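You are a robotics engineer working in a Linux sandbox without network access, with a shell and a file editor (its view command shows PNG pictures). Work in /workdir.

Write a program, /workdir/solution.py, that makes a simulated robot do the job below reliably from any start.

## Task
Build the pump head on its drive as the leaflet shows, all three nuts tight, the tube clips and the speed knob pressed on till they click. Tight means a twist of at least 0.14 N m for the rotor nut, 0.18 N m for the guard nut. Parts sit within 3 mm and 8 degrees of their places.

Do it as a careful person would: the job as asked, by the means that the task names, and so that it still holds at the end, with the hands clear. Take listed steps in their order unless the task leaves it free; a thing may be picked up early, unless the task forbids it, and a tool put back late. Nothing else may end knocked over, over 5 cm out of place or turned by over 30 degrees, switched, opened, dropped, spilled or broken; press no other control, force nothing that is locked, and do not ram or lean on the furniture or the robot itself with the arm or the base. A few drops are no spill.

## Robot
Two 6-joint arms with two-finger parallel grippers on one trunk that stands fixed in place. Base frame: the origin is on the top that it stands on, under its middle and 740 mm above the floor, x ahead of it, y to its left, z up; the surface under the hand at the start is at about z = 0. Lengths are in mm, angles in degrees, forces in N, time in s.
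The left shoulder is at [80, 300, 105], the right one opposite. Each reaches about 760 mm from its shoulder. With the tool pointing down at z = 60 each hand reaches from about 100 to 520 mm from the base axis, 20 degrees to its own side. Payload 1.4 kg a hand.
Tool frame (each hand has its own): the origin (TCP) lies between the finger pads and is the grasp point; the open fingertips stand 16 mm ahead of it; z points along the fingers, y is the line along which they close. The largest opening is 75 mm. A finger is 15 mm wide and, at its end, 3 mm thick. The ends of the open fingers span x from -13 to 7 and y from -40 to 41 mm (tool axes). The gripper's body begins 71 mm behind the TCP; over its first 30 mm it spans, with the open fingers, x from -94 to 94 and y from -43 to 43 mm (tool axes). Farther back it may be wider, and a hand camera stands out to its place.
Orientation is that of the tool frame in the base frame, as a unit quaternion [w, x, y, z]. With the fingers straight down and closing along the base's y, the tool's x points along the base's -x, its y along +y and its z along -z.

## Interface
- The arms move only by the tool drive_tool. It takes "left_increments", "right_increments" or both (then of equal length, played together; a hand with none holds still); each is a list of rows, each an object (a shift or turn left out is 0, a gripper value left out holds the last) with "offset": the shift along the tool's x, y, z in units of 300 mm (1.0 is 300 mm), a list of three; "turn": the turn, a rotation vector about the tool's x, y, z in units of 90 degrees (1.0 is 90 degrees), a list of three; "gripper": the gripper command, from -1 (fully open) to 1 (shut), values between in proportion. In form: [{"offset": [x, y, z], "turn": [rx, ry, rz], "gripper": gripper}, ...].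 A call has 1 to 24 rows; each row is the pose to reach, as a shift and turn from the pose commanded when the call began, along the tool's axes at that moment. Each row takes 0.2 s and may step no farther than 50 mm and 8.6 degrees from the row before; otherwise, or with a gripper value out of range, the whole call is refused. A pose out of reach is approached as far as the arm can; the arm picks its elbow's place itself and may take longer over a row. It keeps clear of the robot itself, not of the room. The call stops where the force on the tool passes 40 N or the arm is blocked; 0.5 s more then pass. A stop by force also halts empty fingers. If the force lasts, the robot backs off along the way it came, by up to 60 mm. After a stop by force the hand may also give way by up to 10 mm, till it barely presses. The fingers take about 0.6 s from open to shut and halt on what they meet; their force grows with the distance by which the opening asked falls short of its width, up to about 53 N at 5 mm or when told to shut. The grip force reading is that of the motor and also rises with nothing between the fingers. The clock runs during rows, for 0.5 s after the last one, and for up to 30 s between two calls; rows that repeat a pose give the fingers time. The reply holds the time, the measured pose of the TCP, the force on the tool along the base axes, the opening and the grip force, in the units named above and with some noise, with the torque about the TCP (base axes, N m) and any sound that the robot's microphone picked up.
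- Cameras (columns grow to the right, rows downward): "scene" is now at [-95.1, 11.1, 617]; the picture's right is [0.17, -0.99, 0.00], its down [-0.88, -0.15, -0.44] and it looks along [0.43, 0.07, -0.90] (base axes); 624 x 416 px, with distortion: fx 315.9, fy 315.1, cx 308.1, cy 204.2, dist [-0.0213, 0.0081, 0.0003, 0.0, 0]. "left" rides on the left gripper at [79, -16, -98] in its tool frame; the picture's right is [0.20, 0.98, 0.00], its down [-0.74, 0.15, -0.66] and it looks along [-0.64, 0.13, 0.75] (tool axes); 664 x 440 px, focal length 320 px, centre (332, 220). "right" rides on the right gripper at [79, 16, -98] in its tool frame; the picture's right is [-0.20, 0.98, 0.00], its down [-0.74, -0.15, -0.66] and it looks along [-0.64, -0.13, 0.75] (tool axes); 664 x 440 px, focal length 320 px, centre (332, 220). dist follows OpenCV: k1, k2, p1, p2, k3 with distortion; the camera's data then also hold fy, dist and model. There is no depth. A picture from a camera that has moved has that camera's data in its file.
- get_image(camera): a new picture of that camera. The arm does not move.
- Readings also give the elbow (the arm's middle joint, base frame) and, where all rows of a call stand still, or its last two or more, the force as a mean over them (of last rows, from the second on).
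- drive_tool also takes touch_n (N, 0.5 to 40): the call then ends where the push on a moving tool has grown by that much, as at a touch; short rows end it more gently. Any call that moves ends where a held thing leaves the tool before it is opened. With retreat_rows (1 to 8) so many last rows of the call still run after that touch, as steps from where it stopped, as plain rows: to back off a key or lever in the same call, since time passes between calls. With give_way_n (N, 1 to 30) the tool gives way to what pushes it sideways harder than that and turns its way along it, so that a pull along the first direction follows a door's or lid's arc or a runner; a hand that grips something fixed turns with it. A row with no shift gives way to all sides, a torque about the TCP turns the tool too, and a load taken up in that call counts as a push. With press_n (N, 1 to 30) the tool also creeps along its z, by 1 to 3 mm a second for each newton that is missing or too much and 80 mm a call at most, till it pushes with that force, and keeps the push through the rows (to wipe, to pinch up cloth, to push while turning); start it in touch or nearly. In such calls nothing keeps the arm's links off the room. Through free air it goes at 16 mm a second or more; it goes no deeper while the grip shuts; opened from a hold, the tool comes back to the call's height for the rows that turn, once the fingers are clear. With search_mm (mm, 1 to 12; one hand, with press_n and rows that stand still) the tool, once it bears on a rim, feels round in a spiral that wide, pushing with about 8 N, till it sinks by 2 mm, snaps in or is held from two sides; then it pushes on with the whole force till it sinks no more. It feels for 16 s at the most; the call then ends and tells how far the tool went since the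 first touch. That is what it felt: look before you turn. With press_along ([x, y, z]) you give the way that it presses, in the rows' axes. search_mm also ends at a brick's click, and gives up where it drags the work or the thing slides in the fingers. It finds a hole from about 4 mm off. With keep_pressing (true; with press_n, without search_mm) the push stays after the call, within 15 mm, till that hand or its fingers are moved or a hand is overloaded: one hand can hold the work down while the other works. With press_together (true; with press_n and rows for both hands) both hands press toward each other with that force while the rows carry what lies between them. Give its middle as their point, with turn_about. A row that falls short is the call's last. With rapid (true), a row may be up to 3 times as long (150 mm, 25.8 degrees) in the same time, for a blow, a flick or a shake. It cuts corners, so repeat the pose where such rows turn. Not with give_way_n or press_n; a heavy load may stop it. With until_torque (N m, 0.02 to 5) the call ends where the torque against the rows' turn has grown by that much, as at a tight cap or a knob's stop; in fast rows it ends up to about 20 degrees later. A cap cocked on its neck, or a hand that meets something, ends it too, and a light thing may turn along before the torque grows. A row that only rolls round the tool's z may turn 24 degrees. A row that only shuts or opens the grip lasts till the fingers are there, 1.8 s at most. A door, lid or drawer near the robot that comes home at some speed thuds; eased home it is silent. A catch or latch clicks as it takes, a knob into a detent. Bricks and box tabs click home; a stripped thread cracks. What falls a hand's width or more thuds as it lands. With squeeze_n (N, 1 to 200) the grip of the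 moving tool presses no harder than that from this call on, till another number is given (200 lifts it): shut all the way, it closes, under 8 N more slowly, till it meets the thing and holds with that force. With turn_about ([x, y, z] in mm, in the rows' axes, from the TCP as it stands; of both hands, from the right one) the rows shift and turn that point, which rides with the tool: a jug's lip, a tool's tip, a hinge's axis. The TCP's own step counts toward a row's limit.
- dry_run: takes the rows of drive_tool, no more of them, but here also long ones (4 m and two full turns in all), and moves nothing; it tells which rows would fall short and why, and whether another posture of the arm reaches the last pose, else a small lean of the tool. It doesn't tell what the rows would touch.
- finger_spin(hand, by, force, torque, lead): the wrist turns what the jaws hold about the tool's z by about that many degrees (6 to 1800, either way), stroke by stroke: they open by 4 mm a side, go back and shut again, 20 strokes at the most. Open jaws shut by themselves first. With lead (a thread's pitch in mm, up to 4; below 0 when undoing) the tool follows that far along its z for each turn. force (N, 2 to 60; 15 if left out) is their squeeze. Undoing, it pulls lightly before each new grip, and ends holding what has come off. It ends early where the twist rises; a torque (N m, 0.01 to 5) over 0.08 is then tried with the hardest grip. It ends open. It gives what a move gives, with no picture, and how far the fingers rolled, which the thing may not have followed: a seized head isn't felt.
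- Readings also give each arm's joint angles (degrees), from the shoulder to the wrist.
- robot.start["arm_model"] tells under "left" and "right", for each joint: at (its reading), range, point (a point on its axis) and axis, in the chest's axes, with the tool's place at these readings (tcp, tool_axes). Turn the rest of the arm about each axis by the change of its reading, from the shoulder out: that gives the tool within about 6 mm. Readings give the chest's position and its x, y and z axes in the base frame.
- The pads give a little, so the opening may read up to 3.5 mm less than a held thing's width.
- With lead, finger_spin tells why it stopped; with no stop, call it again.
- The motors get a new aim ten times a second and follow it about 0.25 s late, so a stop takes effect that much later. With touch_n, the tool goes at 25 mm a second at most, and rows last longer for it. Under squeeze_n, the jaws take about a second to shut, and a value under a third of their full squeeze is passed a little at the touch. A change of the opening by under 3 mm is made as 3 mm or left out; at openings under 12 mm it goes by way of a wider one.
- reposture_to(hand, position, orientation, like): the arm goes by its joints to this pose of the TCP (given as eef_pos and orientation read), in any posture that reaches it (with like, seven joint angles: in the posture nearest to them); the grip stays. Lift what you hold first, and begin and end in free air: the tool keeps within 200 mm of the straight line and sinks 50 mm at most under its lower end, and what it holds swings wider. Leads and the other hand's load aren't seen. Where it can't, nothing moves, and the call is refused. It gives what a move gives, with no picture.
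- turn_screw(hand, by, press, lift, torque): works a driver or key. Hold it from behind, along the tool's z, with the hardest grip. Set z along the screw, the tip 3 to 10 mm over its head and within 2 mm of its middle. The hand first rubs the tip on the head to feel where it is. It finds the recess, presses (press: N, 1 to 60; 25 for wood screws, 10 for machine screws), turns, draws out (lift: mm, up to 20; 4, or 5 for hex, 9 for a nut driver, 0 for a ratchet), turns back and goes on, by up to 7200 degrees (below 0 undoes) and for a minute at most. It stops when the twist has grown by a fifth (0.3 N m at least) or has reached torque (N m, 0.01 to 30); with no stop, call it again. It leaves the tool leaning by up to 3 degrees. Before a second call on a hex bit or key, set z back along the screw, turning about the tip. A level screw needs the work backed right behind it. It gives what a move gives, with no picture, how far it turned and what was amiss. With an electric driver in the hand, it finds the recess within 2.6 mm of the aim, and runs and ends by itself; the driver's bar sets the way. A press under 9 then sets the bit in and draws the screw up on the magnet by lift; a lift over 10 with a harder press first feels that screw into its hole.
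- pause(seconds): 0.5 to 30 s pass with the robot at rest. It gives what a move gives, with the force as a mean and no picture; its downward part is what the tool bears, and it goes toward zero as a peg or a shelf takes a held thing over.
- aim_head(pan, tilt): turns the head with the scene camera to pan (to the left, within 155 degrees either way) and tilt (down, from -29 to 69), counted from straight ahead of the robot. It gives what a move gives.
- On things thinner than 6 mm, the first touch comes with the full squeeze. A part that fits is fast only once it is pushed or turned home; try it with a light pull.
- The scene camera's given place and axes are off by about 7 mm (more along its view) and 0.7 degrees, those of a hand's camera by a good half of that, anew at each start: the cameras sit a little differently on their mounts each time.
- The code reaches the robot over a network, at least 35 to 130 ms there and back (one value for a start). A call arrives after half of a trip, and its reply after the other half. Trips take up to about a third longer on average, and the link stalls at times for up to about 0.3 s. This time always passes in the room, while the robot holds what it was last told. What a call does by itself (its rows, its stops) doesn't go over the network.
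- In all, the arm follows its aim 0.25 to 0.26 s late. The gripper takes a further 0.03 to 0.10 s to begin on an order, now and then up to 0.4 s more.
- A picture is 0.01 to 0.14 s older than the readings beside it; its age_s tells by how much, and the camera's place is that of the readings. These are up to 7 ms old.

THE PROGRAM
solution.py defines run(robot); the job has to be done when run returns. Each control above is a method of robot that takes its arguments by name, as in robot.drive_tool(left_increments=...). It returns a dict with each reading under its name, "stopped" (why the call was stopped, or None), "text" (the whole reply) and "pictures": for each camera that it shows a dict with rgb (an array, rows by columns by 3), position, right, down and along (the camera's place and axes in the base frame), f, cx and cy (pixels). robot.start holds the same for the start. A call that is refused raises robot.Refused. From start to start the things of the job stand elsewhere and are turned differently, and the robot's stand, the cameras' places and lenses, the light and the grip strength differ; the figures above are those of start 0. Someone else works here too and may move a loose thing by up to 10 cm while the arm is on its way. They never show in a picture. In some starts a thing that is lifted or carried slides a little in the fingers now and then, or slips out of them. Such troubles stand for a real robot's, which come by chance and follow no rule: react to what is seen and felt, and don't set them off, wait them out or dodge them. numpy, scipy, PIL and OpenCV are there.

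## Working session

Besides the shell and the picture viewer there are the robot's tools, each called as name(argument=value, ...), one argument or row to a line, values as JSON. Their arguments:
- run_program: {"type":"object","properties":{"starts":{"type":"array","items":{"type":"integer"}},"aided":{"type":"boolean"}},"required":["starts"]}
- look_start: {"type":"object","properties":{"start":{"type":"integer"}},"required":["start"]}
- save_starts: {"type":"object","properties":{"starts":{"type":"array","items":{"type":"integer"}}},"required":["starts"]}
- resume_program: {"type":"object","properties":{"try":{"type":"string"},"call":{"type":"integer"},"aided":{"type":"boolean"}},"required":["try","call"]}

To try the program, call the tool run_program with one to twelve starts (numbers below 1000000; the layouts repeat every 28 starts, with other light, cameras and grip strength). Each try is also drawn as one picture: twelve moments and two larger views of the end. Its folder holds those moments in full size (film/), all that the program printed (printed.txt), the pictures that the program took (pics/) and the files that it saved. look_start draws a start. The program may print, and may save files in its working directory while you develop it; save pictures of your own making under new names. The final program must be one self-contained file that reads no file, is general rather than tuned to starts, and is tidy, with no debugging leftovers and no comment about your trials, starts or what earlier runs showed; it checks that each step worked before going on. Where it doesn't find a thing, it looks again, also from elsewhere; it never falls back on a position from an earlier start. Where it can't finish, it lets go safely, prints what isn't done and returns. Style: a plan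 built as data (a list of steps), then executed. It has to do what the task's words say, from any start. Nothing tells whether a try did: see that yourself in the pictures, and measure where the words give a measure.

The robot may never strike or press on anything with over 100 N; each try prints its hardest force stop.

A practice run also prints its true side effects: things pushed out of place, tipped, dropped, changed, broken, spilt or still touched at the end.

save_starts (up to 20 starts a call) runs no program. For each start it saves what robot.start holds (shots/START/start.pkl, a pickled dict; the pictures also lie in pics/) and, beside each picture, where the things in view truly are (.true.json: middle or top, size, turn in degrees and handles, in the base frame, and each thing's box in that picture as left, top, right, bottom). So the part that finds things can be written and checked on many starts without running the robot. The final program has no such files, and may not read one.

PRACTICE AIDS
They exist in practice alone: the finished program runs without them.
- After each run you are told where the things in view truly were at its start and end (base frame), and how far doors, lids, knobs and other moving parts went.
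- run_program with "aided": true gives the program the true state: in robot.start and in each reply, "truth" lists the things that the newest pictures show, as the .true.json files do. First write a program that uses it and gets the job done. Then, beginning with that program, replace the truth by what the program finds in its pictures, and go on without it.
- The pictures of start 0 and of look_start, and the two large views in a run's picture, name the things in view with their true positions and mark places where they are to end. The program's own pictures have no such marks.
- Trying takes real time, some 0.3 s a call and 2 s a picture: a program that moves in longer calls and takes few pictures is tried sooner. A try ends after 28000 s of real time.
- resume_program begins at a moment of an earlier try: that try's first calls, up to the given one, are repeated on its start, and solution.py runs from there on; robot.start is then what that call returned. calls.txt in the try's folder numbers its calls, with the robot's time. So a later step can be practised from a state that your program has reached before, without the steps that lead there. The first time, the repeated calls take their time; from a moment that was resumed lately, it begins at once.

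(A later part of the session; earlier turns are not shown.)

```bash
cd /workdir && cat src/d_vision.py src/da_survey.py src/e_filter.py
```

```text
# ---------------------------------------------------------------- matching shapes to pictures

Outline = namedtuple("Outline", "points pixels normals weights motion share")
Match = namedtuple("Match", "pose quality information pull share")
BINS = 8
EDGE_NOISE = 0.9


def sample_image(image, pixels):
    pixels = np.asarray(pixels, np.float32)
    return cv2.remap(image, pixels, None, cv2.INTER_LINEAR, borderMode=cv2.BORDER_REPLICATE)


class Picture:
    """One picture. Poses and solids given to it are in its camera's frame."""

    def __init__(self, data):
        self.rgb = np.asarray(data["rgb"], np.float32)
        self.size = np.array(self.rgb.shape[1::-1])
        self.focal = np.array([data["f"], data.get("fy", data["f"])])
        self.middle = np.array([data["cx"], data["cy"]])
        self.distortion = np.array(data.get("dist", [0, 0]), float)[:2]
        axes = Rotation.from_matrix(np.array([data["right"], data["down"], data["along"]]).T).as_matrix()
        self.given_pose = frame(axes, data["position"])
        smooth = cv2.GaussianBlur(self.rgb, (0, 0), 0.6)
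        self.slopes = [cv2.Scharr(smooth, -1, *order, scale=1 / (32 * np.sqrt(3))) for order in ((1, 0), (0, 1))]
        self.grain = max(1.5, 2.2 * np.percentile(norm(np.concatenate(self.slopes, axis=2), axis=2), 35))
        self._maps = {}

    def project(self, points):
        flat = points[..., :2] / np.maximum(points[..., 2:], 1)
        square = np.minimum(np.sum(flat ** 2, axis=-1, keepdims=True), 3)
        return flat * (1 + square * (self.distortion[0] + square * self.distortion[1])) * self.focal + self.middle

    def rays(self, pixels):
        seen = flat = (np.asarray(pixels) - self.middle) / self.focal
        for _ in range(4):
            square = np.sum(flat ** 2, axis=-1, keepdims=True)
            flat = seen / (1 + square * (self.distortion[0] + square * self.distortion[1]))
        return np.concatenate([flat, np.ones_like(flat[..., :1])], axis=-1)

    def shows(self, points, border=3):
        pixels = self.project(points)
        return (points[..., 2] > 20) & np.all((pixels > border) & (pixels < self.size - 1 - border), axis=-1)

    def outline(self, shape, pose, blockers, limit=900):
        """The visible edge samples of a shape, and how they move in the picture as the shape is twisted."""
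        eye = inv(pose)[:3, 3]
        points, tangents, weights = shape.edges(eye)
        slant = norm(np.cross(tangents, unit(points - eye)), axis=1)
        chosen = np.flatnonzero((weights > 0) & (slant > 0.2))
        chosen = chosen[::len(chosen) // (2 * limit) + 1]
        chosen = chosen[~hidden(eye, points[chosen], shape.solids, -0.25)]
        whole = weights[chosen].sum()
        seen = apply(pose, points[chosen])
        chosen = chosen[self.shows(seen) & ~hidden(np.zeros(3), seen, blockers, 0.6)]
        points, tangents, weights = points[chosen], tangents[chosen], weights[chosen]
        pixels = self.project(apply(pose, points))
        steps = [np.eye(3)[i] + 0 * points for i in range(3)] + [np.radians(np.cross(axis, points)) for axis in np.eye(3)]
        motion = (self.project(apply(pose, points + 0.01 * np.array(steps + [tangents]))) - pixels) / 0.01
        normals = unit(motion[6])[:, ::-1] * (1, -1)
        length = np.minimum(norm(motion[6], axis=1) * shape.spacing / 2, 1)
        return Outline(points, pixels, normals, weights * length, motion[:6], weights.sum() / max(whole, 1e-9))

    def nearest_edges(self, pixels, normals, reach):
        """For each sample the distance along its normal to the likeliest edge, and how clear that edge is."""
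        steps = np.arange(-reach - 0.5, reach + 0.6, 0.5)
        tangents = normals[:, ::-1] * (1, -1)
        line = pixels[:, None] + normals[:, None] * steps[:, None]
        dx, dy = (sum(sample_image(slope, line + tangents[:, None] * k) for k in (-1, 0, 1)) / 3 for slope in self.slopes)
        across = norm(dx * normals[:, None, :1] + dy * normals[:, None, 1:], axis=2)
        along = norm(dx * tangents[:, None, :1] + dy * tangents[:, None, 1:], axis=2)[:, 1:-1]
        before, peak, after = across[:, :-2], across[:, 1:-1], across[:, 2:]
        crest = (peak >= before) & (peak > after)
        offsets = steps[1:-1] + crest * 0.25 * (before - after) / np.minimum(before - 2 * peak + after, -1e-6)
        clear = crest * peak ** 2 / (peak ** 2 + 5 * along ** 2 + self.grain ** 2)
        best = np.argmax(clear * peak ** 0.4 * np.exp(-1.2 * (offsets / reach) ** 2), axis=1)
        rows = np.arange(len(best))
        return offsets[rows, best], clear[rows, best]

    def edge_maps(self, blur):
        """How clearly edges of each direction run near each pixel; about zero on plain and on busy ground."""
        if blur not in self._maps:
            if blur:
                self._maps[blur] = np.array([cv2.GaussianBlur(layer, (0, 0), blur) for layer in self.edge_maps(0)])
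            else:
                dx, dy = self.slopes
                xx, xy, yy = (np.sum(a * b, axis=2) for a, b in ((dx, dx), (dx, dy), (dy, dy)))
                total = xx + yy + np.float32((1.5 * self.grain) ** 2)
                turns = np.arange(BINS, dtype=np.float32) * np.float32(np.pi / BINS)
                layers = np.array([((xx * c * c + 2 * xy * c * s + yy * s * s) / total) ** 3
                                   for c, s in zip(np.cos(turns), np.sin(turns))])
                self._maps[0] = layers - layers.mean(axis=0)
        return self._maps[blur]

    def support(self, outline, twists, blur):
        """How well the outline lies on edges after each of the twists."""
        some = slice(None, None, len(outline.weights) // 110 + 1)
        motion = outline.motion[:, some].astype(np.float32)
        pixels = outline.pixels[some].astype(np.float32) + np.tensordot(twists.astype(np.float32), motion, 1)
        pixels = np.clip(pixels + 0.5, 0, (self.size - 1).astype(np.float32)).astype(np.int32)
        bins = np.round(heading(outline.normals[some]) * BINS / 180).astype(np.int32) % BINS
        index = (bins * self.size[1] + pixels[..., 1]) * self.size[0] + pixels[..., 0]
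        return self.edge_maps(blur).ravel()[index] @ outline.weights[some] / outline.weights[some].sum()

    def search(self, outline, cov, keep=3):
        """The best few twists, well apart from each other, out of those that the covariance allows."""
        rng = np.random.default_rng(0)
        root = np.linalg.cholesky(cov + 1e-9 * np.eye(6))
        across = np.einsum("knc,nc->nk", outline.motion, outline.normals) @ root
        spreads, axes = np.linalg.eigh(across.T @ across / len(across))
        spreads, root = np.sqrt(np.maximum(spreads, 1e-9)), root @ axes
        blurs = [1.0, 2.0, 4.0]
        while len(blurs) > 1 and np.prod(np.maximum(3.5 * spreads / blurs[-2], 1)) < 4000:
            blurs.pop()
        count = int(np.clip(np.prod(np.maximum(3.5 * spreads / blurs[-1], 1)), 60, 12000))
        draws = rng.normal(size=(count, 6)) * np.where(spreads > blurs[-1] / 2, 1.2, 0)
        for blur in blurs[::-1] + [1.0]:
            scores = self.support(outline, draws @ root.T, blur) * np.exp(-0.015 * np.sum(draws ** 2, axis=1))
            best = []
            while len(best) < (keep if blur == 1 else 4 * keep) and scores.max() > -1:
                best.append((scores.max(), draws[scores.argmax()]))
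                scores[norm((draws - best[-1][1]) * spreads, axis=1) < 2 * blur] = -2
            jitter = rng.normal(size=(60, 1, 6)) * np.minimum(0.5 * blur / spreads, 0.5)
            jitter[0] = 0
            draws = (np.array([draw for _, draw in best]) + jitter).reshape(-1, 6)
        return [(score, root @ draw) for score, draw in best]

    def refine(self, shape, expected, cov, blockers, twist=np.zeros(6), reaches=(4, 3, 2, 2)):
        """Draws the shape's edges onto the picture's. The pull is the information times the twist still to go."""
        stiffness = inv(cov + 1e-8 * np.eye(6))
        for reach in reaches:
            pose = expected @ from_twist(twist)
            outline = self.outline(shape, pose, blockers)
            if len(outline.weights) < 15:
                return Match(pose, 0.0, np.zeros((6, 6)), np.zeros(6), outline.share)
            offsets, clear = self.nearest_edges(outline.pixels, outline.normals, reach)
            slope = np.einsum("knc,nc->nk", outline.motion, outline.normals)
            step = np.zeros(6)
            for _ in range(4):
                misses = offsets - slope @ step
                trust = outline.weights * clear ** 2 / (1 + (misses / (0.3 * reach)) ** 2) ** 2 / EDGE_NOISE ** 2
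                information, pull = slope.T @ (slope * trust[:, None]), slope.T @ (trust * offsets)
                step = np.linalg.solve(information + stiffness, pull - stiffness @ twist)
            twist = twist + step
        quality = np.sum(outline.weights * clear * np.exp(-0.5 * (misses / 0.8) ** 2)) / outline.weights.sum()
        return Match(expected @ from_twist(twist), quality, information, pull - information @ step, outline.share)

    def hole_agreement(self, shape, pose):
        """1 if the end of a shape that faces the camera shows a hole just as it should, -1 if not, 0 if no end shows."""
        for z, facing, has_hole in shape.ends:
            if facing * pose[:3, 2] @ unit(-apply(pose, (0, 0, z))) > 0.3:
                middle, ring = (sample_image(self.rgb, self.project(apply(pose, circle_points(0, 0, z, radius, np.arange(0, 360, 30))))[None])
                                for radius in (1.2, 6))
                return 1 if (middle.mean() < 0.8 * np.median(ring.mean(axis=-1))) == has_hole else -1
        return 0

    def merit(self, shape, match):
        return match.quality + 0.08 * self.hole_agreement(shape, match.pose)

    def match(self, shape, guesses, blockers, keep=3):
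        """Matches for the best of the guesses, each a pose with its covariance, the best first."""
        leads = []
        for pose, cov in guesses:
            outline = self.outline(shape, pose, blockers, 150)
            if len(outline.weights) >= 15:
                leads += [(score, pose, cov, twist) for score, twist in self.search(outline, cov, max(keep // len(guesses), 2))]
        leads.sort(key=lambda lead: -lead[0])
        matches = [(self.refine(shape, pose, cov, blockers, twist), pose, cov) for _, pose, cov, twist in leads[:keep]]
        return sorted(matches, key=lambda found: -self.merit(shape, found[0]))


# ---------------------------------------------------------------- searching the bench in a picture

# Colours as logarithms, less the bench top's: brightness, red over blue, green over both; then the brightness's spread.
COLOURS = {"bench": (0, 0, 0, 0.17), "cream": (0.3, 0.14, 0.03, 0.15), "paper": (0.3, 0.1, 0.01, 0.3),
           "slate": (0.05, -0.11, 0, 0.15), "steel": (-0.15, -0.04, 0, 0.3), "metal": (-0.17, 0.01, 0, 0.7),
           "black": (-0.85, -0.08, 0, 0.27), "white": (0.52, 0.05, 0, 0.19), "teal": (-0.75, -0.62, 0.24, 0.35),
           "orange": (-0.1, 0.58, 0.04, 0.38), "brass": (-0.15, 0.86, 0.28, 0.4), "blue": (-0.35, -1.1, -0.05, 0.45),
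           "red": (-0.75, 1.25, -0.6, 0.5)}
VIVID = ("brass", "blue", "red")
TINTS = np.array([[1 / 3, 1, -0.5], [1 / 3, 0, 1], [1 / 3, -1, -0.5]], np.float32)
CELL = 3.0
GRID = np.stack(np.meshgrid(np.arange(0, 660, CELL), np.arange(-600, 600, CELL), [0], indexing="ij"), axis=-1)[:, :, 0]


def likeness(tints, colour):
    *mean, spread = COLOURS[colour]
    hue = 0.045 + 0.32 * np.hypot(*mean[1:]) + 0.04 * abs(mean[0]) + 0.15 * max(spread - 0.3, 0)
    misses = np.clip(tints, *np.float32([(-1, -9, -9), (0.6, 9, 9)])) - np.float32(mean)
    return np.exp(-0.5 * np.sum(np.square(misses / np.float32([spread, hue, 0.7 * hue])), axis=-1))


def disc_mean(layer, outer, inner=-1.0):
    steps = np.arange(-int(outer / CELL), int(outer / CELL) + 1) * CELL
    radii = np.hypot(steps[:, None], steps)
    kernel = np.float32((radii <= outer) & (radii > inner))
    return cv2.filter2D(np.float32(layer), -1, kernel / kernel.sum())


def peaks(scores, apart, count):
    """The cells of the best scores that lie well apart."""
    scores, cells = scores.copy(), []
    for _ in range(count):
        cells.append(np.unravel_index(scores.argmax(), scores.shape))
        scores[norm(GRID - GRID[cells[-1]], axis=-1) < apart] = -1
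    return cells


class TopView:
    """A picture laid over a grid of the bench, less what is covered by things that are known."""

    def __init__(self, picture, eye, robot_hulls, balls, hulls):
        self.picture, self.eye = picture, eye
        self.free = np.ones(picture.rgb.shape[:2], np.uint8)
        self._pixels = {}
        for centre, radius in zip(apply(inv(eye), balls[:, :3]), balls[:, 3]):
            if centre[2] > radius + 20:
                cv2.circle(self.free, picture.project(centre).astype(int).tolist(),
                           int(picture.focal[0] * radius * norm(centre) / centre[2] ** 2), 0, -1)
        self.uncovered = self.free
        self.cover(robot_hulls)
        self.uncovered = self.free
        self.cover(hulls)
        self.tints = np.log(picture.rgb + 3) @ TINTS
        near = self.in_sight(0) & (norm(GRID - (260, 0, 0), axis=-1) < 380)
        self.tints -= np.median(self.layer(0)[near], axis=0) if near.any() else 0

    def cover(self, hulls, floor=0.0):
        """Leaves out what these solids hide of all that is higher than the floor, in place of the ones given before."""
        self.free = self.uncovered.copy()
        for corners in hulls:
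            corners = apply(inv(self.eye), np.maximum(corners, (-np.inf, -np.inf, floor)) if corners[:, 2].max() > floor else corners)
            ahead, behind = corners[corners[:, 2] > 10], corners[corners[:, 2] <= 10]
            cuts = [a + (b - a) * (a[2] - 10) / (a[2] - b[2]) for a in ahead for b in behind]
            if len(ahead):
                pixels = np.clip(self.picture.project(np.array([*ahead, *cuts])), -2e4, 2e4)
                outline = cv2.convexHull(pixels.round().astype(np.int32))
                cv2.polylines(cv2.fillConvexPoly(self.free, outline, 0), [outline], True, 0, 4)

    def pixels(self, height):
        if height not in self._pixels:
            points = apply(inv(self.eye), GRID + height * UP)
            self._pixels[height] = np.float32(self.picture.project(points)), self.picture.shows(points)
        return self._pixels[height]

    def in_sight(self, height):
        pixels, shown = self.pixels(height)
        return shown & (sample_image(self.free, pixels) > 0)

    def layer(self, height):
        return sample_image(self.tints, self.pixels(height)[0])

    def colour_share(self, kind, pose):
        """How much of a thing's upper faces has its colour."""
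        points = apply(inv(self.eye) @ pose, top_points(kind.shape, 30))
        return likeness(sample_image(self.tints, self.picture.project(points)[None]), kind.colour).mean()

    def shows_colour(self, kind, pose):
        """Whether a small thing's colour fills its outline, at a pose in the camera's frame."""
        corners = kind.shape.corners
        shares = np.random.default_rng(0).dirichlet(np.full(len(corners), 3 / len(corners)), 150)
        pixels = self.picture.project(apply(pose, shares @ corners))[None]
        tints = sample_image(self.tints, pixels)[sample_image(self.uncovered, pixels) > 0]
        hues = np.array([COLOURS[colour][1:3] for colour in (*VIVID, "bench")])
        votes = np.bincount(norm(tints[:, None, 1:] - hues, axis=2).argmin(axis=1), minlength=4) * (1, 1, 1, 0.4)
        if votes.argmax() < len(VIVID):
            return kind.colour == VIVID[votes.argmax()]
        dark, light = np.percentile(tints[:, 0], (30, 85))
        return {"black": dark < -0.2, "white": light > -0.2}.get(kind.colour, False)

    def spots(self, colour, count, height, ground, region):
        """Scores and centres of the spots at a height that have a small thing's colour and size, on a ground's colour."""
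        seen, tints, usual = region & self.in_sight(height), self.layer(height), np.float32(COLOURS[ground][:3])
        plain = np.float32(seen * likeness((tints - usual) / 1.6, "bench"))
        tints = tints - (cv2.GaussianBlur((tints - usual) * plain[..., None], (0, 0), 8)
                         / (cv2.GaussianBlur(plain, (0, 0), 8)[..., None] + 1e-3))
        alike, bare, around = seen * likeness(tints, colour), seen * likeness(tints, ground), disc_mean(seen, 27, 19) + 0.05
        scores = (disc_mean(alike, 9) * np.clip(1 - 1.5 * disc_mean(alike * (1 - bare), 27, 19) / around, 0, 1)
                  * np.minimum(2 * disc_mean(bare, 27, 19) / around, 1))
        return [(scores[cell], GRID[cell] + height * UP) for cell in peaks(scores, 20, count)]

    def blots(self, kind, count):
        """The centres of busy patches that have a thing's colour and size."""
        slope = np.sum(np.square(np.concatenate(self.picture.slopes, axis=2)), axis=2)
        busy = sample_image(slope / (slope + np.float32(2 * self.picture.grain) ** 2), self.pixels(12)[0]) ** 2
        busy *= self.in_sight(12) * np.sqrt(likeness(self.layer(12), kind.colour))
        alone = disc_mean(busy, 30) - disc_mean(busy, 70, 45) / (disc_mean(self.in_sight(12), 70, 45) + 0.05)
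        return [GRID[cell] for cell in peaks(cv2.GaussianBlur(alone, (0, 0), 3), 30, count)]

    def edges(self, height, tangent):
        """How clearly edges with a tangent run through each cell."""
        pixels = self.pixels(height)[0]
        step = self.picture.project(apply(inv(self.eye), GRID[2::4, 2::4] + height * UP + unit(np.array(tangent)))) - pixels[2::4, 2::4]
        bins = np.round(heading(step) * BINS / 180 + BINS / 2).astype(int).repeat(4, axis=0).repeat(4, axis=1) % BINS
        sight = self.in_sight(height)
        columns, rows = np.moveaxis(np.where(sight[..., None], pixels + 0.5, 0).astype(int), -1, 0)
        return self.picture.edge_maps(1.5)[bins, rows, columns] * sight

    def sweep(self, kind, foot, count):
        """The poses at which a large thing's upper edges and colour are found."""
        shape, high = kind.shape, np.array([0, 0, 1e4])
        points, tangents, weights = shape.edges(high)
        chosen = np.flatnonzero((weights > 0.45) & (np.abs(tangents[:, 2]) < 0.9) & ~hidden(high, points, shape.solids, -0.25))
        chosen = chosen[::len(chosen) // 45 + 1]
        points, tangents, faces = points[chosen], tangents[chosen], top_points(shape, 20)
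        heights = [(np.round((some[:, 2] + foot) / step) * step).tolist() for some, step in ((points, 4), (faces, 20))]
        edges = lru_cache(maxsize=120)(self.edges)
        alike = {height: self.in_sight(height) * likeness(self.layer(height), kind.colour) for height in set(heights[1])}
        best, yaws = np.zeros(GRID.shape[:2], np.float32), np.zeros(GRID.shape[:2])
        for yaw in np.arange(0, kind.rests[0].period, 500 / shape.radius):
            turned = np.round(2 * apply(rot_z(yaw), tangents)) + 0.0
            on_edges = gather([edges(height, tuple(tangent)) for height, tangent in zip(heights[0], turned)], apply(rot_z(yaw), points))
            scores = on_edges * (0.3 + gather([alike[height] for height in heights[1]], apply(rot_z(yaw), faces)))
            yaws[scores > best] = yaw
            best = np.maximum(best, scores)
        return [shift(*GRID[cell][:2], foot) @ rot_z(yaws[cell]) for cell in peaks(best, 20, count)]


def gather(layers, offsets):
    """For each cell the mean of the layers, each read at its offset from that cell."""
    total = np.zeros(GRID.shape[:2], np.float32)
    for layer, (i, j) in zip(layers, np.round(offsets[:, :2] / CELL).astype(int)):
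        total[max(-i, 0):-i if i > 0 else None, max(-j, 0):-j if j > 0 else None] += layer[
            max(i, 0):i if i < 0 else None, max(j, 0):j if j < 0 else None]
    return total / len(layers)


def top_points(shape, count):
    """Points spread over the faces of a shape that show from above."""
    low, high = shape.corners.min(axis=0), shape.corners.max(axis=0)
    points = np.random.default_rng(0).uniform(low, high, (12 * count, 3)) * (1, 1, 0) + (high[2] + 1) * UP
    normals, depths = shape.solids[..., 2:3], -(shape.solids[..., :3] @ points.T + shape.solids[..., 3:] + 0.0)
    with np.errstate(divide="ignore", invalid="ignore"):
        drops = -depths / np.where(np.abs(normals) < 1e-6, 1e-9, normals)
    enter = np.where(normals > -1e-6, drops, -np.inf).max(axis=1)
    leave = np.where(normals <= -1e-6, drops, np.inf).min(axis=1)
    drop = np.where(enter < leave, enter, np.inf).min(axis=0)
    return (points - drop[:, None].clip(0, 1e4) * UP)[drop < 1e3][:count]


# ---------------------------------------------------------------- estimating where everything truly is

STATES = 220


class Estimate(namedtuple("Estimate", "pose slope")):
    """A pose, and the twist in its own frame for a change of each of the filter's states."""

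    @classmethod
    def exact(cls, pose):
        return cls(pose, np.zeros((6, STATES)))

    def __matmul__(self, other):
        return Estimate(self.pose @ other.pose, adjoint(inv(other.pose)) @ self.slope + other.slope)

    def inverse(self):
        return Estimate(inv(self.pose), -adjoint(self.pose) @ self.slope)


def spread_in(pose, point, sigmas):
    """The covariance of twists in a pose's frame, for sigmas along its parent's axes and about one of its points."""
    carry = adjoint(inv(pose) @ shift(*apply(pose, point)))
    return carry @ np.diag(np.square(sigmas)) @ carry.T


def match_floor(pose, centre, radius):
    """The covariance of the errors that all edge samples of a match share. Size tells little of a small thing's distance."""
    centre = apply(pose, centre)
    view = Rotation.align_vectors(unit(centre), UP)[0].as_matrix()
    carry = adjoint(inv(pose) @ frame(view, centre))
    return carry @ np.diag(np.square([max(norm(centre) / 1300, 0.15)] * 2 + [norm(centre) / radius / 3]
                                     + [max(7 / radius, 0.1)] * 3)) @ carry.T


class Filter:
    """An iterated Kalman filter over the errors of the arms and cameras and the poses of the things."""

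    def __init__(self):
        self.mean, self.cov, self.used = np.zeros(STATES), np.zeros((STATES, STATES)), 0

    def add(self, sigmas, mean=0.0):
        block = slice(self.used, self.used + 6)
        self.used += 6
        self.renew(block, np.diag(np.square(sigmas)), mean)
        return block

    def renew(self, block, cov, mean=0.0):
        self.cov[block, :] = self.cov[:, block] = 0
        self.cov[block, block], self.mean[block] = cov, mean

    def copy(self):
        return self.mean.copy(), self.cov.copy()

    def restore(self, state):
        self.mean, self.cov = (part.copy() for part in state)

    def fade(self, block, share, sigmas):
        """Keeps a share of what is known of a passing error."""
        self.mean[block] *= share
        self.cov[block, :] *= share
        self.cov[:, block] *= share
        self.cov[block, block] += np.diag(np.square(sigmas)) * (1 - share ** 2)

    def rebase(self, block, estimate):
        """Makes a block stand for the error of an estimate."""
        change = np.eye(STATES)
        change[block] = estimate.slope
        self.cov, self.mean[block] = change @ self.cov @ change.T, 0

    def twist(self, block):
        slope = np.zeros((6, STATES))
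        slope[:, block] = np.eye(6)
        return Estimate(from_twist(self.mean[block]), slope)

    def spread(self, estimate):
        return estimate.slope @ self.cov @ estimate.slope.T

    def update(self, relation, pose, information, pull=np.zeros(6)):
        """Takes in that relation() was measured to be this pose."""
        before = self.mean.copy()
        for _ in range(3):
            estimate = relation()
            shared = self.cov @ estimate.slope.T
            gain = shared @ inv(np.eye(6) + information @ estimate.slope @ shared)
            miss = to_twist(inv(estimate.pose) @ pose) + estimate.slope @ (self.mean - before)
            self.mean = before + gain @ (information @ miss + pull)
        self.cov -= gain @ information @ shared.T
        self.cov = (self.cov + self.cov.T) / 2

    def take_match(self, relation, match, floor):
        """Takes in a match, which is no surer than the floor."""
        damping = inv(np.eye(6) + match.information @ floor)
        self.update(relation, match.pose, damping @ match.information, damping @ match.pull)


class Thing:
    """A thing on the bench, in a hand or on another thing, which is then its parent."""

    def __init__(self, filter_, name, kind):
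        self.filter, self.name, self.kind, self.shape = filter_, name, kind, kind.shape
        self.block = filter_.add(np.zeros(6))
        self.parent, self.anchor = None, None
        self.seen_close, self.seen_from, self.shunned = False, None, []
        self.lost_at = self.chances = None

    def within_parent(self):
        return Estimate.exact(self.anchor) @ self.filter.twist(self.block)

    def locate(self):
        return self.parent.locate() @ self.within_parent() if self.parent else self.within_parent()

    @property
    def small(self):
        return self.shape.radius < 25

    @property
    def known(self):
        return self.anchor is not None and getattr(self.parent, "known", True)

    @property
    def pose(self):
        return self.locate().pose

    @property
    def centre(self):
        return apply(self.pose, self.shape.centre)

    @property
    def outposts(self):
        """Some points spread over its outside."""
        corners = self.shape.corners
        return apply(self.pose, corners[np.linspace(0, len(corners) - 1, min(len(corners), 32)).astype(int)]) + UP

    def put(self, pose, sigmas, parent=None):
        """Starts afresh from a pose in the parent's frame."""
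        self.parent, self.anchor = parent, pose
        self.filter.renew(self.block, spread_in(pose, self.shape.centre, sigmas))

    def forget(self):
        if self.seen_close and self.known:
            self.lost_at, self.chances = self.centre, None
        self.parent, self.anchor, self.seen_close, self.shunned = None, None, False, []

    def set_loose(self):
        """Takes it to rest where it last was, or somewhere below."""
        self.hand_to(None)
        self.seen_from = self.centre + 500 * UP

    def hand_to(self, parent):
        estimate = parent.locate().inverse() @ self.locate() if parent else self.locate()
        self.filter.rebase(self.block, estimate)
        self.parent, self.anchor = parent, estimate.pose

    def relabel(self, turn):
        """Takes a like turn of the thing for its pose."""
        estimate = self.within_parent() @ Estimate.exact(turn)
        self.filter.rebase(self.block, estimate)
        self.anchor = estimate.pose

    def loosen(self, sigmas, point=None):
        """Allows that it has moved by so much along its parent's axes, and turned so much about a point of its own."""
        point = self.shape.centre if point is None else point
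        self.filter.cov[self.block, self.block] += spread_in(self.within_parent().pose, point, sigmas)

    def pin(self, pose, sigmas, point=None):
        """Takes in that it lies at a pose in its parent's frame, within the sigmas."""
        point = self.shape.centre if point is None else point
        self.filter.update(self.within_parent, pose, inv(spread_in(pose, point, sigmas)))
```

```bash
cd /workdir && cat src/f_arm.py src/g_space.py
```

```text
# ---------------------------------------------------------------- the arms

class Setback(Exception):
    """An action has not worked out and is to be tried afresh."""


class DriveMoved(Setback):
    """The drive is not where it was."""


OPEN = 75.0
ROW_STEP, ROW_TURN, ROWS = 46.0, 8.0, 24
PLAY = np.array([0.09, 0.07, 0.09, 0.12, 0.12, 0.15])
COMPLIANCE = np.array([0.72, 0.72, 0.72, 5.2, 5.2, 5.2])
TYPICAL_POSTURE = np.array([0.0, 25, 10, -40, 0, 0])
ARM_ERRORS = (((1, 1, 1, 2.7, 2.7, 2.7), 0), ((0, 0.03, 0.06, 0.1, 0.35, 0), (0, 0.04, 0.1, 0.17, 0.6, 0)),
              ((7, 5, 4, 0.5, 0.5, 0.1), 0), (PLAY, 0), ((3, 3, 3, 0.4, 0.4, 0.4), 0))
PRELOAD = np.array([0.7, 1.0, 1.3, 1.2, 1.0, 1.0])


class Link:
    """The calls to the robot, and its newest readings."""

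    def __init__(self, robot):
        self.robot, self.readings, self.sounds = robot, robot.start, []

    def call(self, name, **arguments):
        try:
            reply = getattr(self.robot, name)(**arguments)
        except self.robot.Refused as refusal:
            raise Setback(f"{name} was refused: {refusal}") from refusal
        if "left_eef_pos" in reply:
            self.readings = reply
        if reply.get("heard"):
            self.sounds.append(str(reply["heard"]))
        return reply

    def picture(self, camera):
        return Picture(self.call("get_image", camera=camera)["pictures"][camera])


def paced(poses, speed):
    """Shares of a path for rows that start and end gently."""
    distances, angles = gap(poses[:-1], poses[1:])
    effort = np.r_[0, np.cumsum(np.maximum(distances / ROW_STEP, angles / ROW_TURN) + 1e-6)]
    steps = np.r_[0.5, np.ones(max(int(np.ceil(effort[-1] / speed - 0.9)), 0)), 0.4]
    return np.interp(np.cumsum(steps) / steps.sum() * effort[-1], effort, np.arange(len(poses)))


def along(path, places):
    return np.stack([np.interp(places, np.arange(len(path)), column) for column in np.transpose(path)], axis=-1)


class Arm:
    """One arm. Joint angles are those that it reads; poses are true ones, as far as the filter knows them."""

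    def __init__(self, link, filter_, hand):
        self.link, self.filter, self.hand = link, filter_, hand
        self.offset, self.flex, self.base, self.play, self.mount = (filter_.add(*error) for error in ARM_ERRORS)
        self.given_mount = inv(self.read_pose()) @ Picture(link.readings["pictures"][hand]).given_pose
        self.command, self.lag = self.read_pose(), np.zeros(6)
        self.joints = joint_angles(hand, self.command)
        self.held = self.grasp = self.taken_at = None
        self.barred = []

    def doubt(self):
        """Takes the arm's errors to be as uncertain as at first."""
        for block, (sigmas, _) in zip((self.offset, self.flex, self.base, self.play, self.mount), ARM_ERRORS):
            self.filter.renew(block, np.diag(np.square(sigmas)), self.filter.mean[block].copy())

    def reading(self, name):
        return self.link.readings[f"{self.hand}_{name}"]

    def read_pose(self):
        w, x, y, z = self.reading("orientation")
        return frame(Rotation.from_quat([x, y, z, w]).as_matrix(), self.reading("eef_pos"))

    @property
    def opening(self):
        return float(self.reading("opening"))

    @property
    def aim(self):
        """The joint angles at which the present command would come to rest in free air."""
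        return joint_angles(self.hand, self.command) + self.lag

    def _error(self, joints):
        mean = self.filter.mean
        return mean[self.offset] + mean[self.play] + mean[self.flex] * gravity_torques(joints)

    def _footing(self):
        base = shift(*arm_base(self.hand))
        return Estimate.exact(base) @ self.filter.twist(self.base) @ Estimate.exact(inv(base))

    def frames(self, joints):
        return self._footing().pose @ np.array(link_frames(self.hand, joints + self._error(joints)))

    def solve(self, poses, rounds=1):
        """The joint angles for poses; each round follows the arm's sag more closely."""
        true = joint_angles(self.hand, inv(self._footing().pose) @ poses)
        joints = true - self._error(TYPICAL_POSTURE)
        for _ in range(rounds):
            joints = true - self._error(joints)
        return joints

    def locate(self):
        frames = link_frames(self.hand, self.joints + self._error(self.joints))
        turns = np.array([adjoint(inv(frames[6]) @ frames[i])[:, 3 + JOINT_AXES[i]] for i in range(6)]).T
        slope = np.zeros((6, STATES))
        slope[:, self.offset] = slope[:, self.play] = turns
        slope[:, self.flex] = turns * gravity_torques(self.joints)
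        return self._footing() @ Estimate(frames[6], slope)

    @property
    def pose(self):
        return self.frames(self.joints)[6]

    def lens(self):
        """The camera in the tool's frame."""
        return Estimate.exact(self.given_mount) @ self.filter.twist(self.mount)

    def camera(self):
        return self.locate() @ self.lens()

    def picture(self):
        picture = self.link.picture(self.hand)
        self.joints = joint_angles(self.hand, picture.given_pose @ inv(self.given_mount))
        return picture

    def lose(self):
        thing, self.held = self.held, None
        thing.set_loose()
        return thing

    def balls(self, joints, opening, load=None):
        """Balls that fill the hand with its load, the wrist, and the forearm with the upper arm."""
        frames = self.frames(joints)
        hand = hand_balls(self.hand, opening)
        groups = [(6, hand if load is None else np.concatenate([hand, load]))] + list(LINK_BALLS.items())
        return [np.concatenate([apply(frames[link], balls[:, :3]),
                                np.broadcast_to(balls[:, 3:], frames.shape[1:-2] + (len(balls), 1))], axis=-1)
                for link, balls in groups]

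    def _increments(self, poses):
        return [{"offset": (twist[:3] / 300).tolist(), "turn": (twist[3:] / 90).tolist()}
                for twist in to_twist(inv(self.command) @ poses)]

    def admits(self, rows):
        """Asks the robot whether it would let the arm through these rows, and bars the first that it wouldn't."""
        rows = np.asarray(rows)[np.unique(np.linspace(0, len(rows) - 1, ROWS).round().astype(int))]
        increments = self._increments(tool_pose(self.hand, rows - self.lag))
        objection = re.search(r"\(row (\d+): the arm would meet", self.link.call("dry_run", **{f"{self.hand}_increments": increments})["text"])
        if objection:
            self.barred.append(rows[int(objection.group(1)) - 1])
        return not objection

    def play_rows(self, rows, opening=None, **options):
        """Runs rows of joint angles; tells whether all of them ran. A row that falls short is a setback."""
        if joint_room(np.asarray(rows)).min() < -12:
            raise Setback("a move is out of the arm's reach")
        poses = tool_pose(self.hand, np.asarray(rows) - self.lag)
        for first in range(0, len(poses), ROWS):
            some = poses[first:first + ROWS]
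            increments = self._increments(some)
            if opening is not None:
                increments[0]["gripper"] = float(np.clip(1 - 2 * opening / OPEN, -1, 1))
            reply = self.link.call("drive_tool", **{f"{self.hand}_increments": increments}, **options)
            before, self.command = self.joints, some[-1]
            self.joints = joint_angles(self.hand, self.read_pose())
            self.filter.fade(self.play, 0.95 * np.exp(-np.abs(self.joints - before).max() / 15), PLAY)
            short = any("out of reach" in key for key in reply)
            if short or reply["stopped"]:
                self.command, self.lag = self.read_pose(), np.zeros(6)
            if short:
                self.barred.append(self.joints)
                raise Setback("the arm fell short of a pose")
            if self.held and "left the tool" in str(reply["stopped"]):
                raise Setback(f"the {self.lose().name} has slipped out of the fingers")
            if reply["stopped"]:
                return False
        return True

    def rows_through(self, waypoints, speed=1.0):
        """Rows from the present aim through joint angles, slowing down at each of them."""
        rows, start = [], self.aim
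        for end in waypoints:
            path = np.linspace(start, end, 40)
            rows.extend(along(path, paced(tool_pose(self.hand, path), speed)))
            start = end
        return rows

    def move(self, waypoints, opening=None, speed=1.0):
        if not self.play_rows(self.rows_through(waypoints, speed), opening):
            raise Setback("the arm met something on its way")

    def line_rows(self, goal, step):
        """Rows on the straight way from the present aim to a pose."""
        start = self.frames(self.aim)[6]
        distance, angle = gap(start, goal)
        count = int(max(distance / step, angle / (ROW_TURN * min(step / 15, 1)))) + 1
        rows = self.solve(np.array([blend(start, goal, (i + 1) / count) for i in range(count)]))
        if joint_room(rows).min() < 0:
            raise Setback("a straight move is out of the arm's reach")
        return rows

    def slide(self, goal, step=12.0, opening=None):
        if not self.play_rows(self.line_rows(goal, step), opening):
            raise Setback("the hand met something")

    def rise(self, height):
        """Goes straight up by a height, or by as much of it as is in reach."""
        poses = raised(self.pose, np.arange(3, height + 1, 3))
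        in_reach = np.cumprod(joint_room(self.solve(poses)) > 1.5).sum()
        if in_reach:
            self.slide(poses[in_reach - 1], 12)

    def pushing(self, poses, force):
        """The joint angles to aim at for the soft arm to stay at poses while it pushes down with a force."""
        joints = self.solve(poses)
        frames = link_frames(self.hand, joints)
        torques = [np.sum(np.cross(frames[6][..., :3, 3] - link[..., :3, 3], -1e-3 * force * UP) * link[..., :3, axis], axis=-1)
                   for link, axis in zip(frames, JOINT_AXES)]
        return joints + COMPLIANCE * np.stack(torques, axis=-1)

    def grip(self, opening, squeeze=200):
        self.play_rows([self.aim], opening, squeeze_n=squeeze)

    def settle(self, goal, point=(0, 0, 8), tolerance=0.5, tries=4):
        """Comes down onto a pose with the friction of every joint taken up the same way, and learns what is left."""
        joints, above = self.solve(np.array([goal, raised(goal, 7)]))
        rise = np.nan_to_num(above - joints)
        preload = np.where(rise < -0.15, -1, 1) * np.maximum(np.abs(rise), PRELOAD)
        if joint_room(joints) < 0:
            raise Setback("a pose is out of the arm's reach")
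        for _ in range(tries):
            rows = self.rows_through([joints + preload], 0.5) + [joints + preload * share for share in (0.7, 0.45, 0.2, 0)]
            if not self.play_rows(rows):
                raise Setback("the hand met something")
            miss = apply(self.pose, point) - apply(goal, point)
            good = norm(miss * (1, 1, 0.4)) < tolerance and gap(self.pose, goal)[1] < 1.5 * tolerance
            self.lag = self.lag + (self.joints - joints) * (1.0 if good else 0.85)
            if good:
                break
        return miss


# ---------------------------------------------------------------- keeping clear

FAR = 40.0
TRAVEL_MARGIN = 12.0


def robot_shape():
    shape = Shape().column(0, 0, 57, 0, 14).column(0, 0, 48, 0, 35).column(0, 0, 36, 0, 150)
    for hand in SIDE:
        shape.column(*arm_base(hand)[:2], 58, 0, 140).block(*arm_base(hand)[:2], 76, 204, 0, 3)
    return shape


ROBOT = robot_shape()
HEAD = Shape().column(0, 0, 50, 150, 560).block(-50, 0, 170, 170, 530, 700)


def ball_gaps(first, second):
    """The least gap between two sets of balls, for each of the first's leading indices."""
    distances = norm(first[..., :, None, :3] - second[..., None, :, :3], axis=-1)
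    return (distances - first[..., :, None, 3] - second[..., None, :, 3]).min(axis=(-1, -2))


def body_balls(thing):
    """Small balls on a held thing's corners, in the tool's frame."""
    corners = thing.shape.corners
    corners = corners[np.unique((corners / 5).round(), axis=0, return_index=True)[1]]
    return np.c_[apply(thing.within_parent().pose, corners), np.full(len(corners), 1.5)]


class Space:
    """The bench with the solids on it and the other arm, as one arm has to keep clear of them."""

    def __init__(self, arm, bodies, other_balls):
        self.arm, self.other_balls = arm, other_balls
        self.bodies = []
        for shape, pose in bodies + [(ROBOT, np.eye(4)), (HEAD, np.eye(4))]:
            hulls = [apply(pose, hull) for hull in shape.hulls]
            low, high = np.array([hull.min(axis=0) for hull in hulls]), np.array([hull.max(axis=0) for hull in hulls])
            self.bodies.append((moved_solids(shape.solids, pose).astype(np.float32), low, high))

    def clearance(self, balls, far=FAR):
        """The least gap between any of the balls and the bench or a solid, for each leading index."""
        flat = balls.reshape(-1, 4).astype(np.float32)
        gaps = np.minimum(flat[:, 2] - flat[:, 3], far)
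        tops, bottoms = (flat[:, :3] + flat[:, 3:] + far).T.copy(), (flat[:, :3] - flat[:, 3:] - far).T.copy()
        for solids, low, high in self.bodies:
            near = np.flatnonzero(np.all((tops > low.min(axis=0)[:, None]) & (bottoms < high.max(axis=0)[:, None]), axis=0))
            for planes, solid_low, solid_high in zip(solids, low, high) if len(near) else ():
                some = near[np.all((tops[:, near] > solid_low[:, None]) & (bottoms[:, near] < solid_high[:, None]), axis=0)]
                beyond = np.maximum(flat[some, :3] @ planes[:, :3].T + planes[:, 3], -5).max(axis=1, initial=-5)
                boxed = norm(np.maximum(np.maximum(solid_low - flat[some, :3], flat[some, :3] - solid_high), 0), axis=1)
                gaps[some] = np.minimum(gaps[some], np.where(beyond > 0, np.maximum(beyond, boxed), beyond) - flat[some, 3])
        return gaps.reshape(balls.shape[:-1]).min(axis=-1)

    def room(self, joints, opening, load=None, far=FAR):
        """The clearance of the arm at each set of joint angles; below zero where it can't be."""
        room = np.full(joints.shape[:-1], -50.0)
        fit = joint_room(joints) > 1.5
        for barred in self.arm.barred:
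            fit &= np.abs(joints - barred).max(axis=-1) > 6
        if fit.any():
            hand, upper, forearm, wrist = self.arm.balls(joints[fit], opening, load)
            fingers, palm, camera, _ = np.split(hand, np.cumsum([2 * len(FINGER_BALLS), len(PALM_BALLS), 1]), axis=1)
            coarse = np.concatenate([fingers[:, ::3], palm, wrist], axis=1)
            limits = [self.clearance(np.concatenate([hand, wrist, forearm, upper[:, 3:]], axis=1), far),
                      ball_gaps(coarse, upper) - 18, ball_gaps(camera, upper) - 5,
                      ball_gaps(np.concatenate([coarse, camera, forearm], axis=1), self.other_balls) - 25]
            room[fit] = np.min(limits, axis=0)
        return room

    def route(self, goal, opening, load=None):
        """Joint angles to pass through from the present aim to the goal."""
        start, rng = self.arm.aim, np.random.default_rng(1)
        ends = np.array([start, goal])
        end_poses = self.arm.frames(ends)[6]
        end_room = self.room(ends, opening, load)
        if end_room[1] < -3:
            raise Setback("there is no room for the arm where it is to go")

        def free(path):
            away = norm(self.arm.frames(path)[6][:, None, :3, 3] - end_poses[:, :3, 3], axis=-1)
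            wanted = np.minimum((end_room - 1.5 + 0.25 * away).min(axis=1), TRAVEL_MARGIN)
            return self.room(path, opening, load, TRAVEL_MARGIN + 1) >= wanted

        lifted = [self.arm.solve(raised(end_poses, height)) for height in (30, 70, 120)]
        drawn_in = [ends + (0, -back, bend, -10, 0, 0) for back, bend in ((12, 0), (25, 10), (40, 25), (25, -15))]
        nodes = np.concatenate(lifted + drawn_in)
        for count in (0, 40, 200):
            middles = start + (goal - start) * rng.random((count, 1)) + (0, -15, 0, -15, 0, 0)
            nodes = np.concatenate([nodes, middles + rng.normal(size=(count, 6)) * (20, 15, 20, 20, 15, 30)])
            nodes = nodes[joint_room(nodes) > 2]
            nodes = nodes[free(nodes)] if len(nodes) else nodes
            way = self._shortest(np.concatenate([ends, nodes]), free)
            if way is not None:
                return way
        raise Setback("no free way was found for the arm")

    @staticmethod
    def _shortest(nodes, free):
        """The shortest free way from the first node to the second, checking only the edges that it would use."""
        sweeps = norm((nodes[:, None] - nodes) * (7, 7, 6, 4, 3, 2.5), axis=-1)
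        costs, checked = sweeps + 60, set()
        while len(checked) < 120:
            lengths, before = dijkstra(costs, indices=0, return_predecessors=True)
            if not np.isfinite(lengths[1]):
                return None
            way = [1]
            while way[0]:
                way.insert(0, before[way[0]])
            for edge in zip(way, way[1:]):
                if edge not in checked:
                    checked.add(edge)
                    if not free(np.linspace(*nodes[list(edge)], int(sweeps[edge] / 12) + 2)).all():
                        costs[edge] = np.inf
                        break
            else:
                return nodes[way[1:]]
        return None
```

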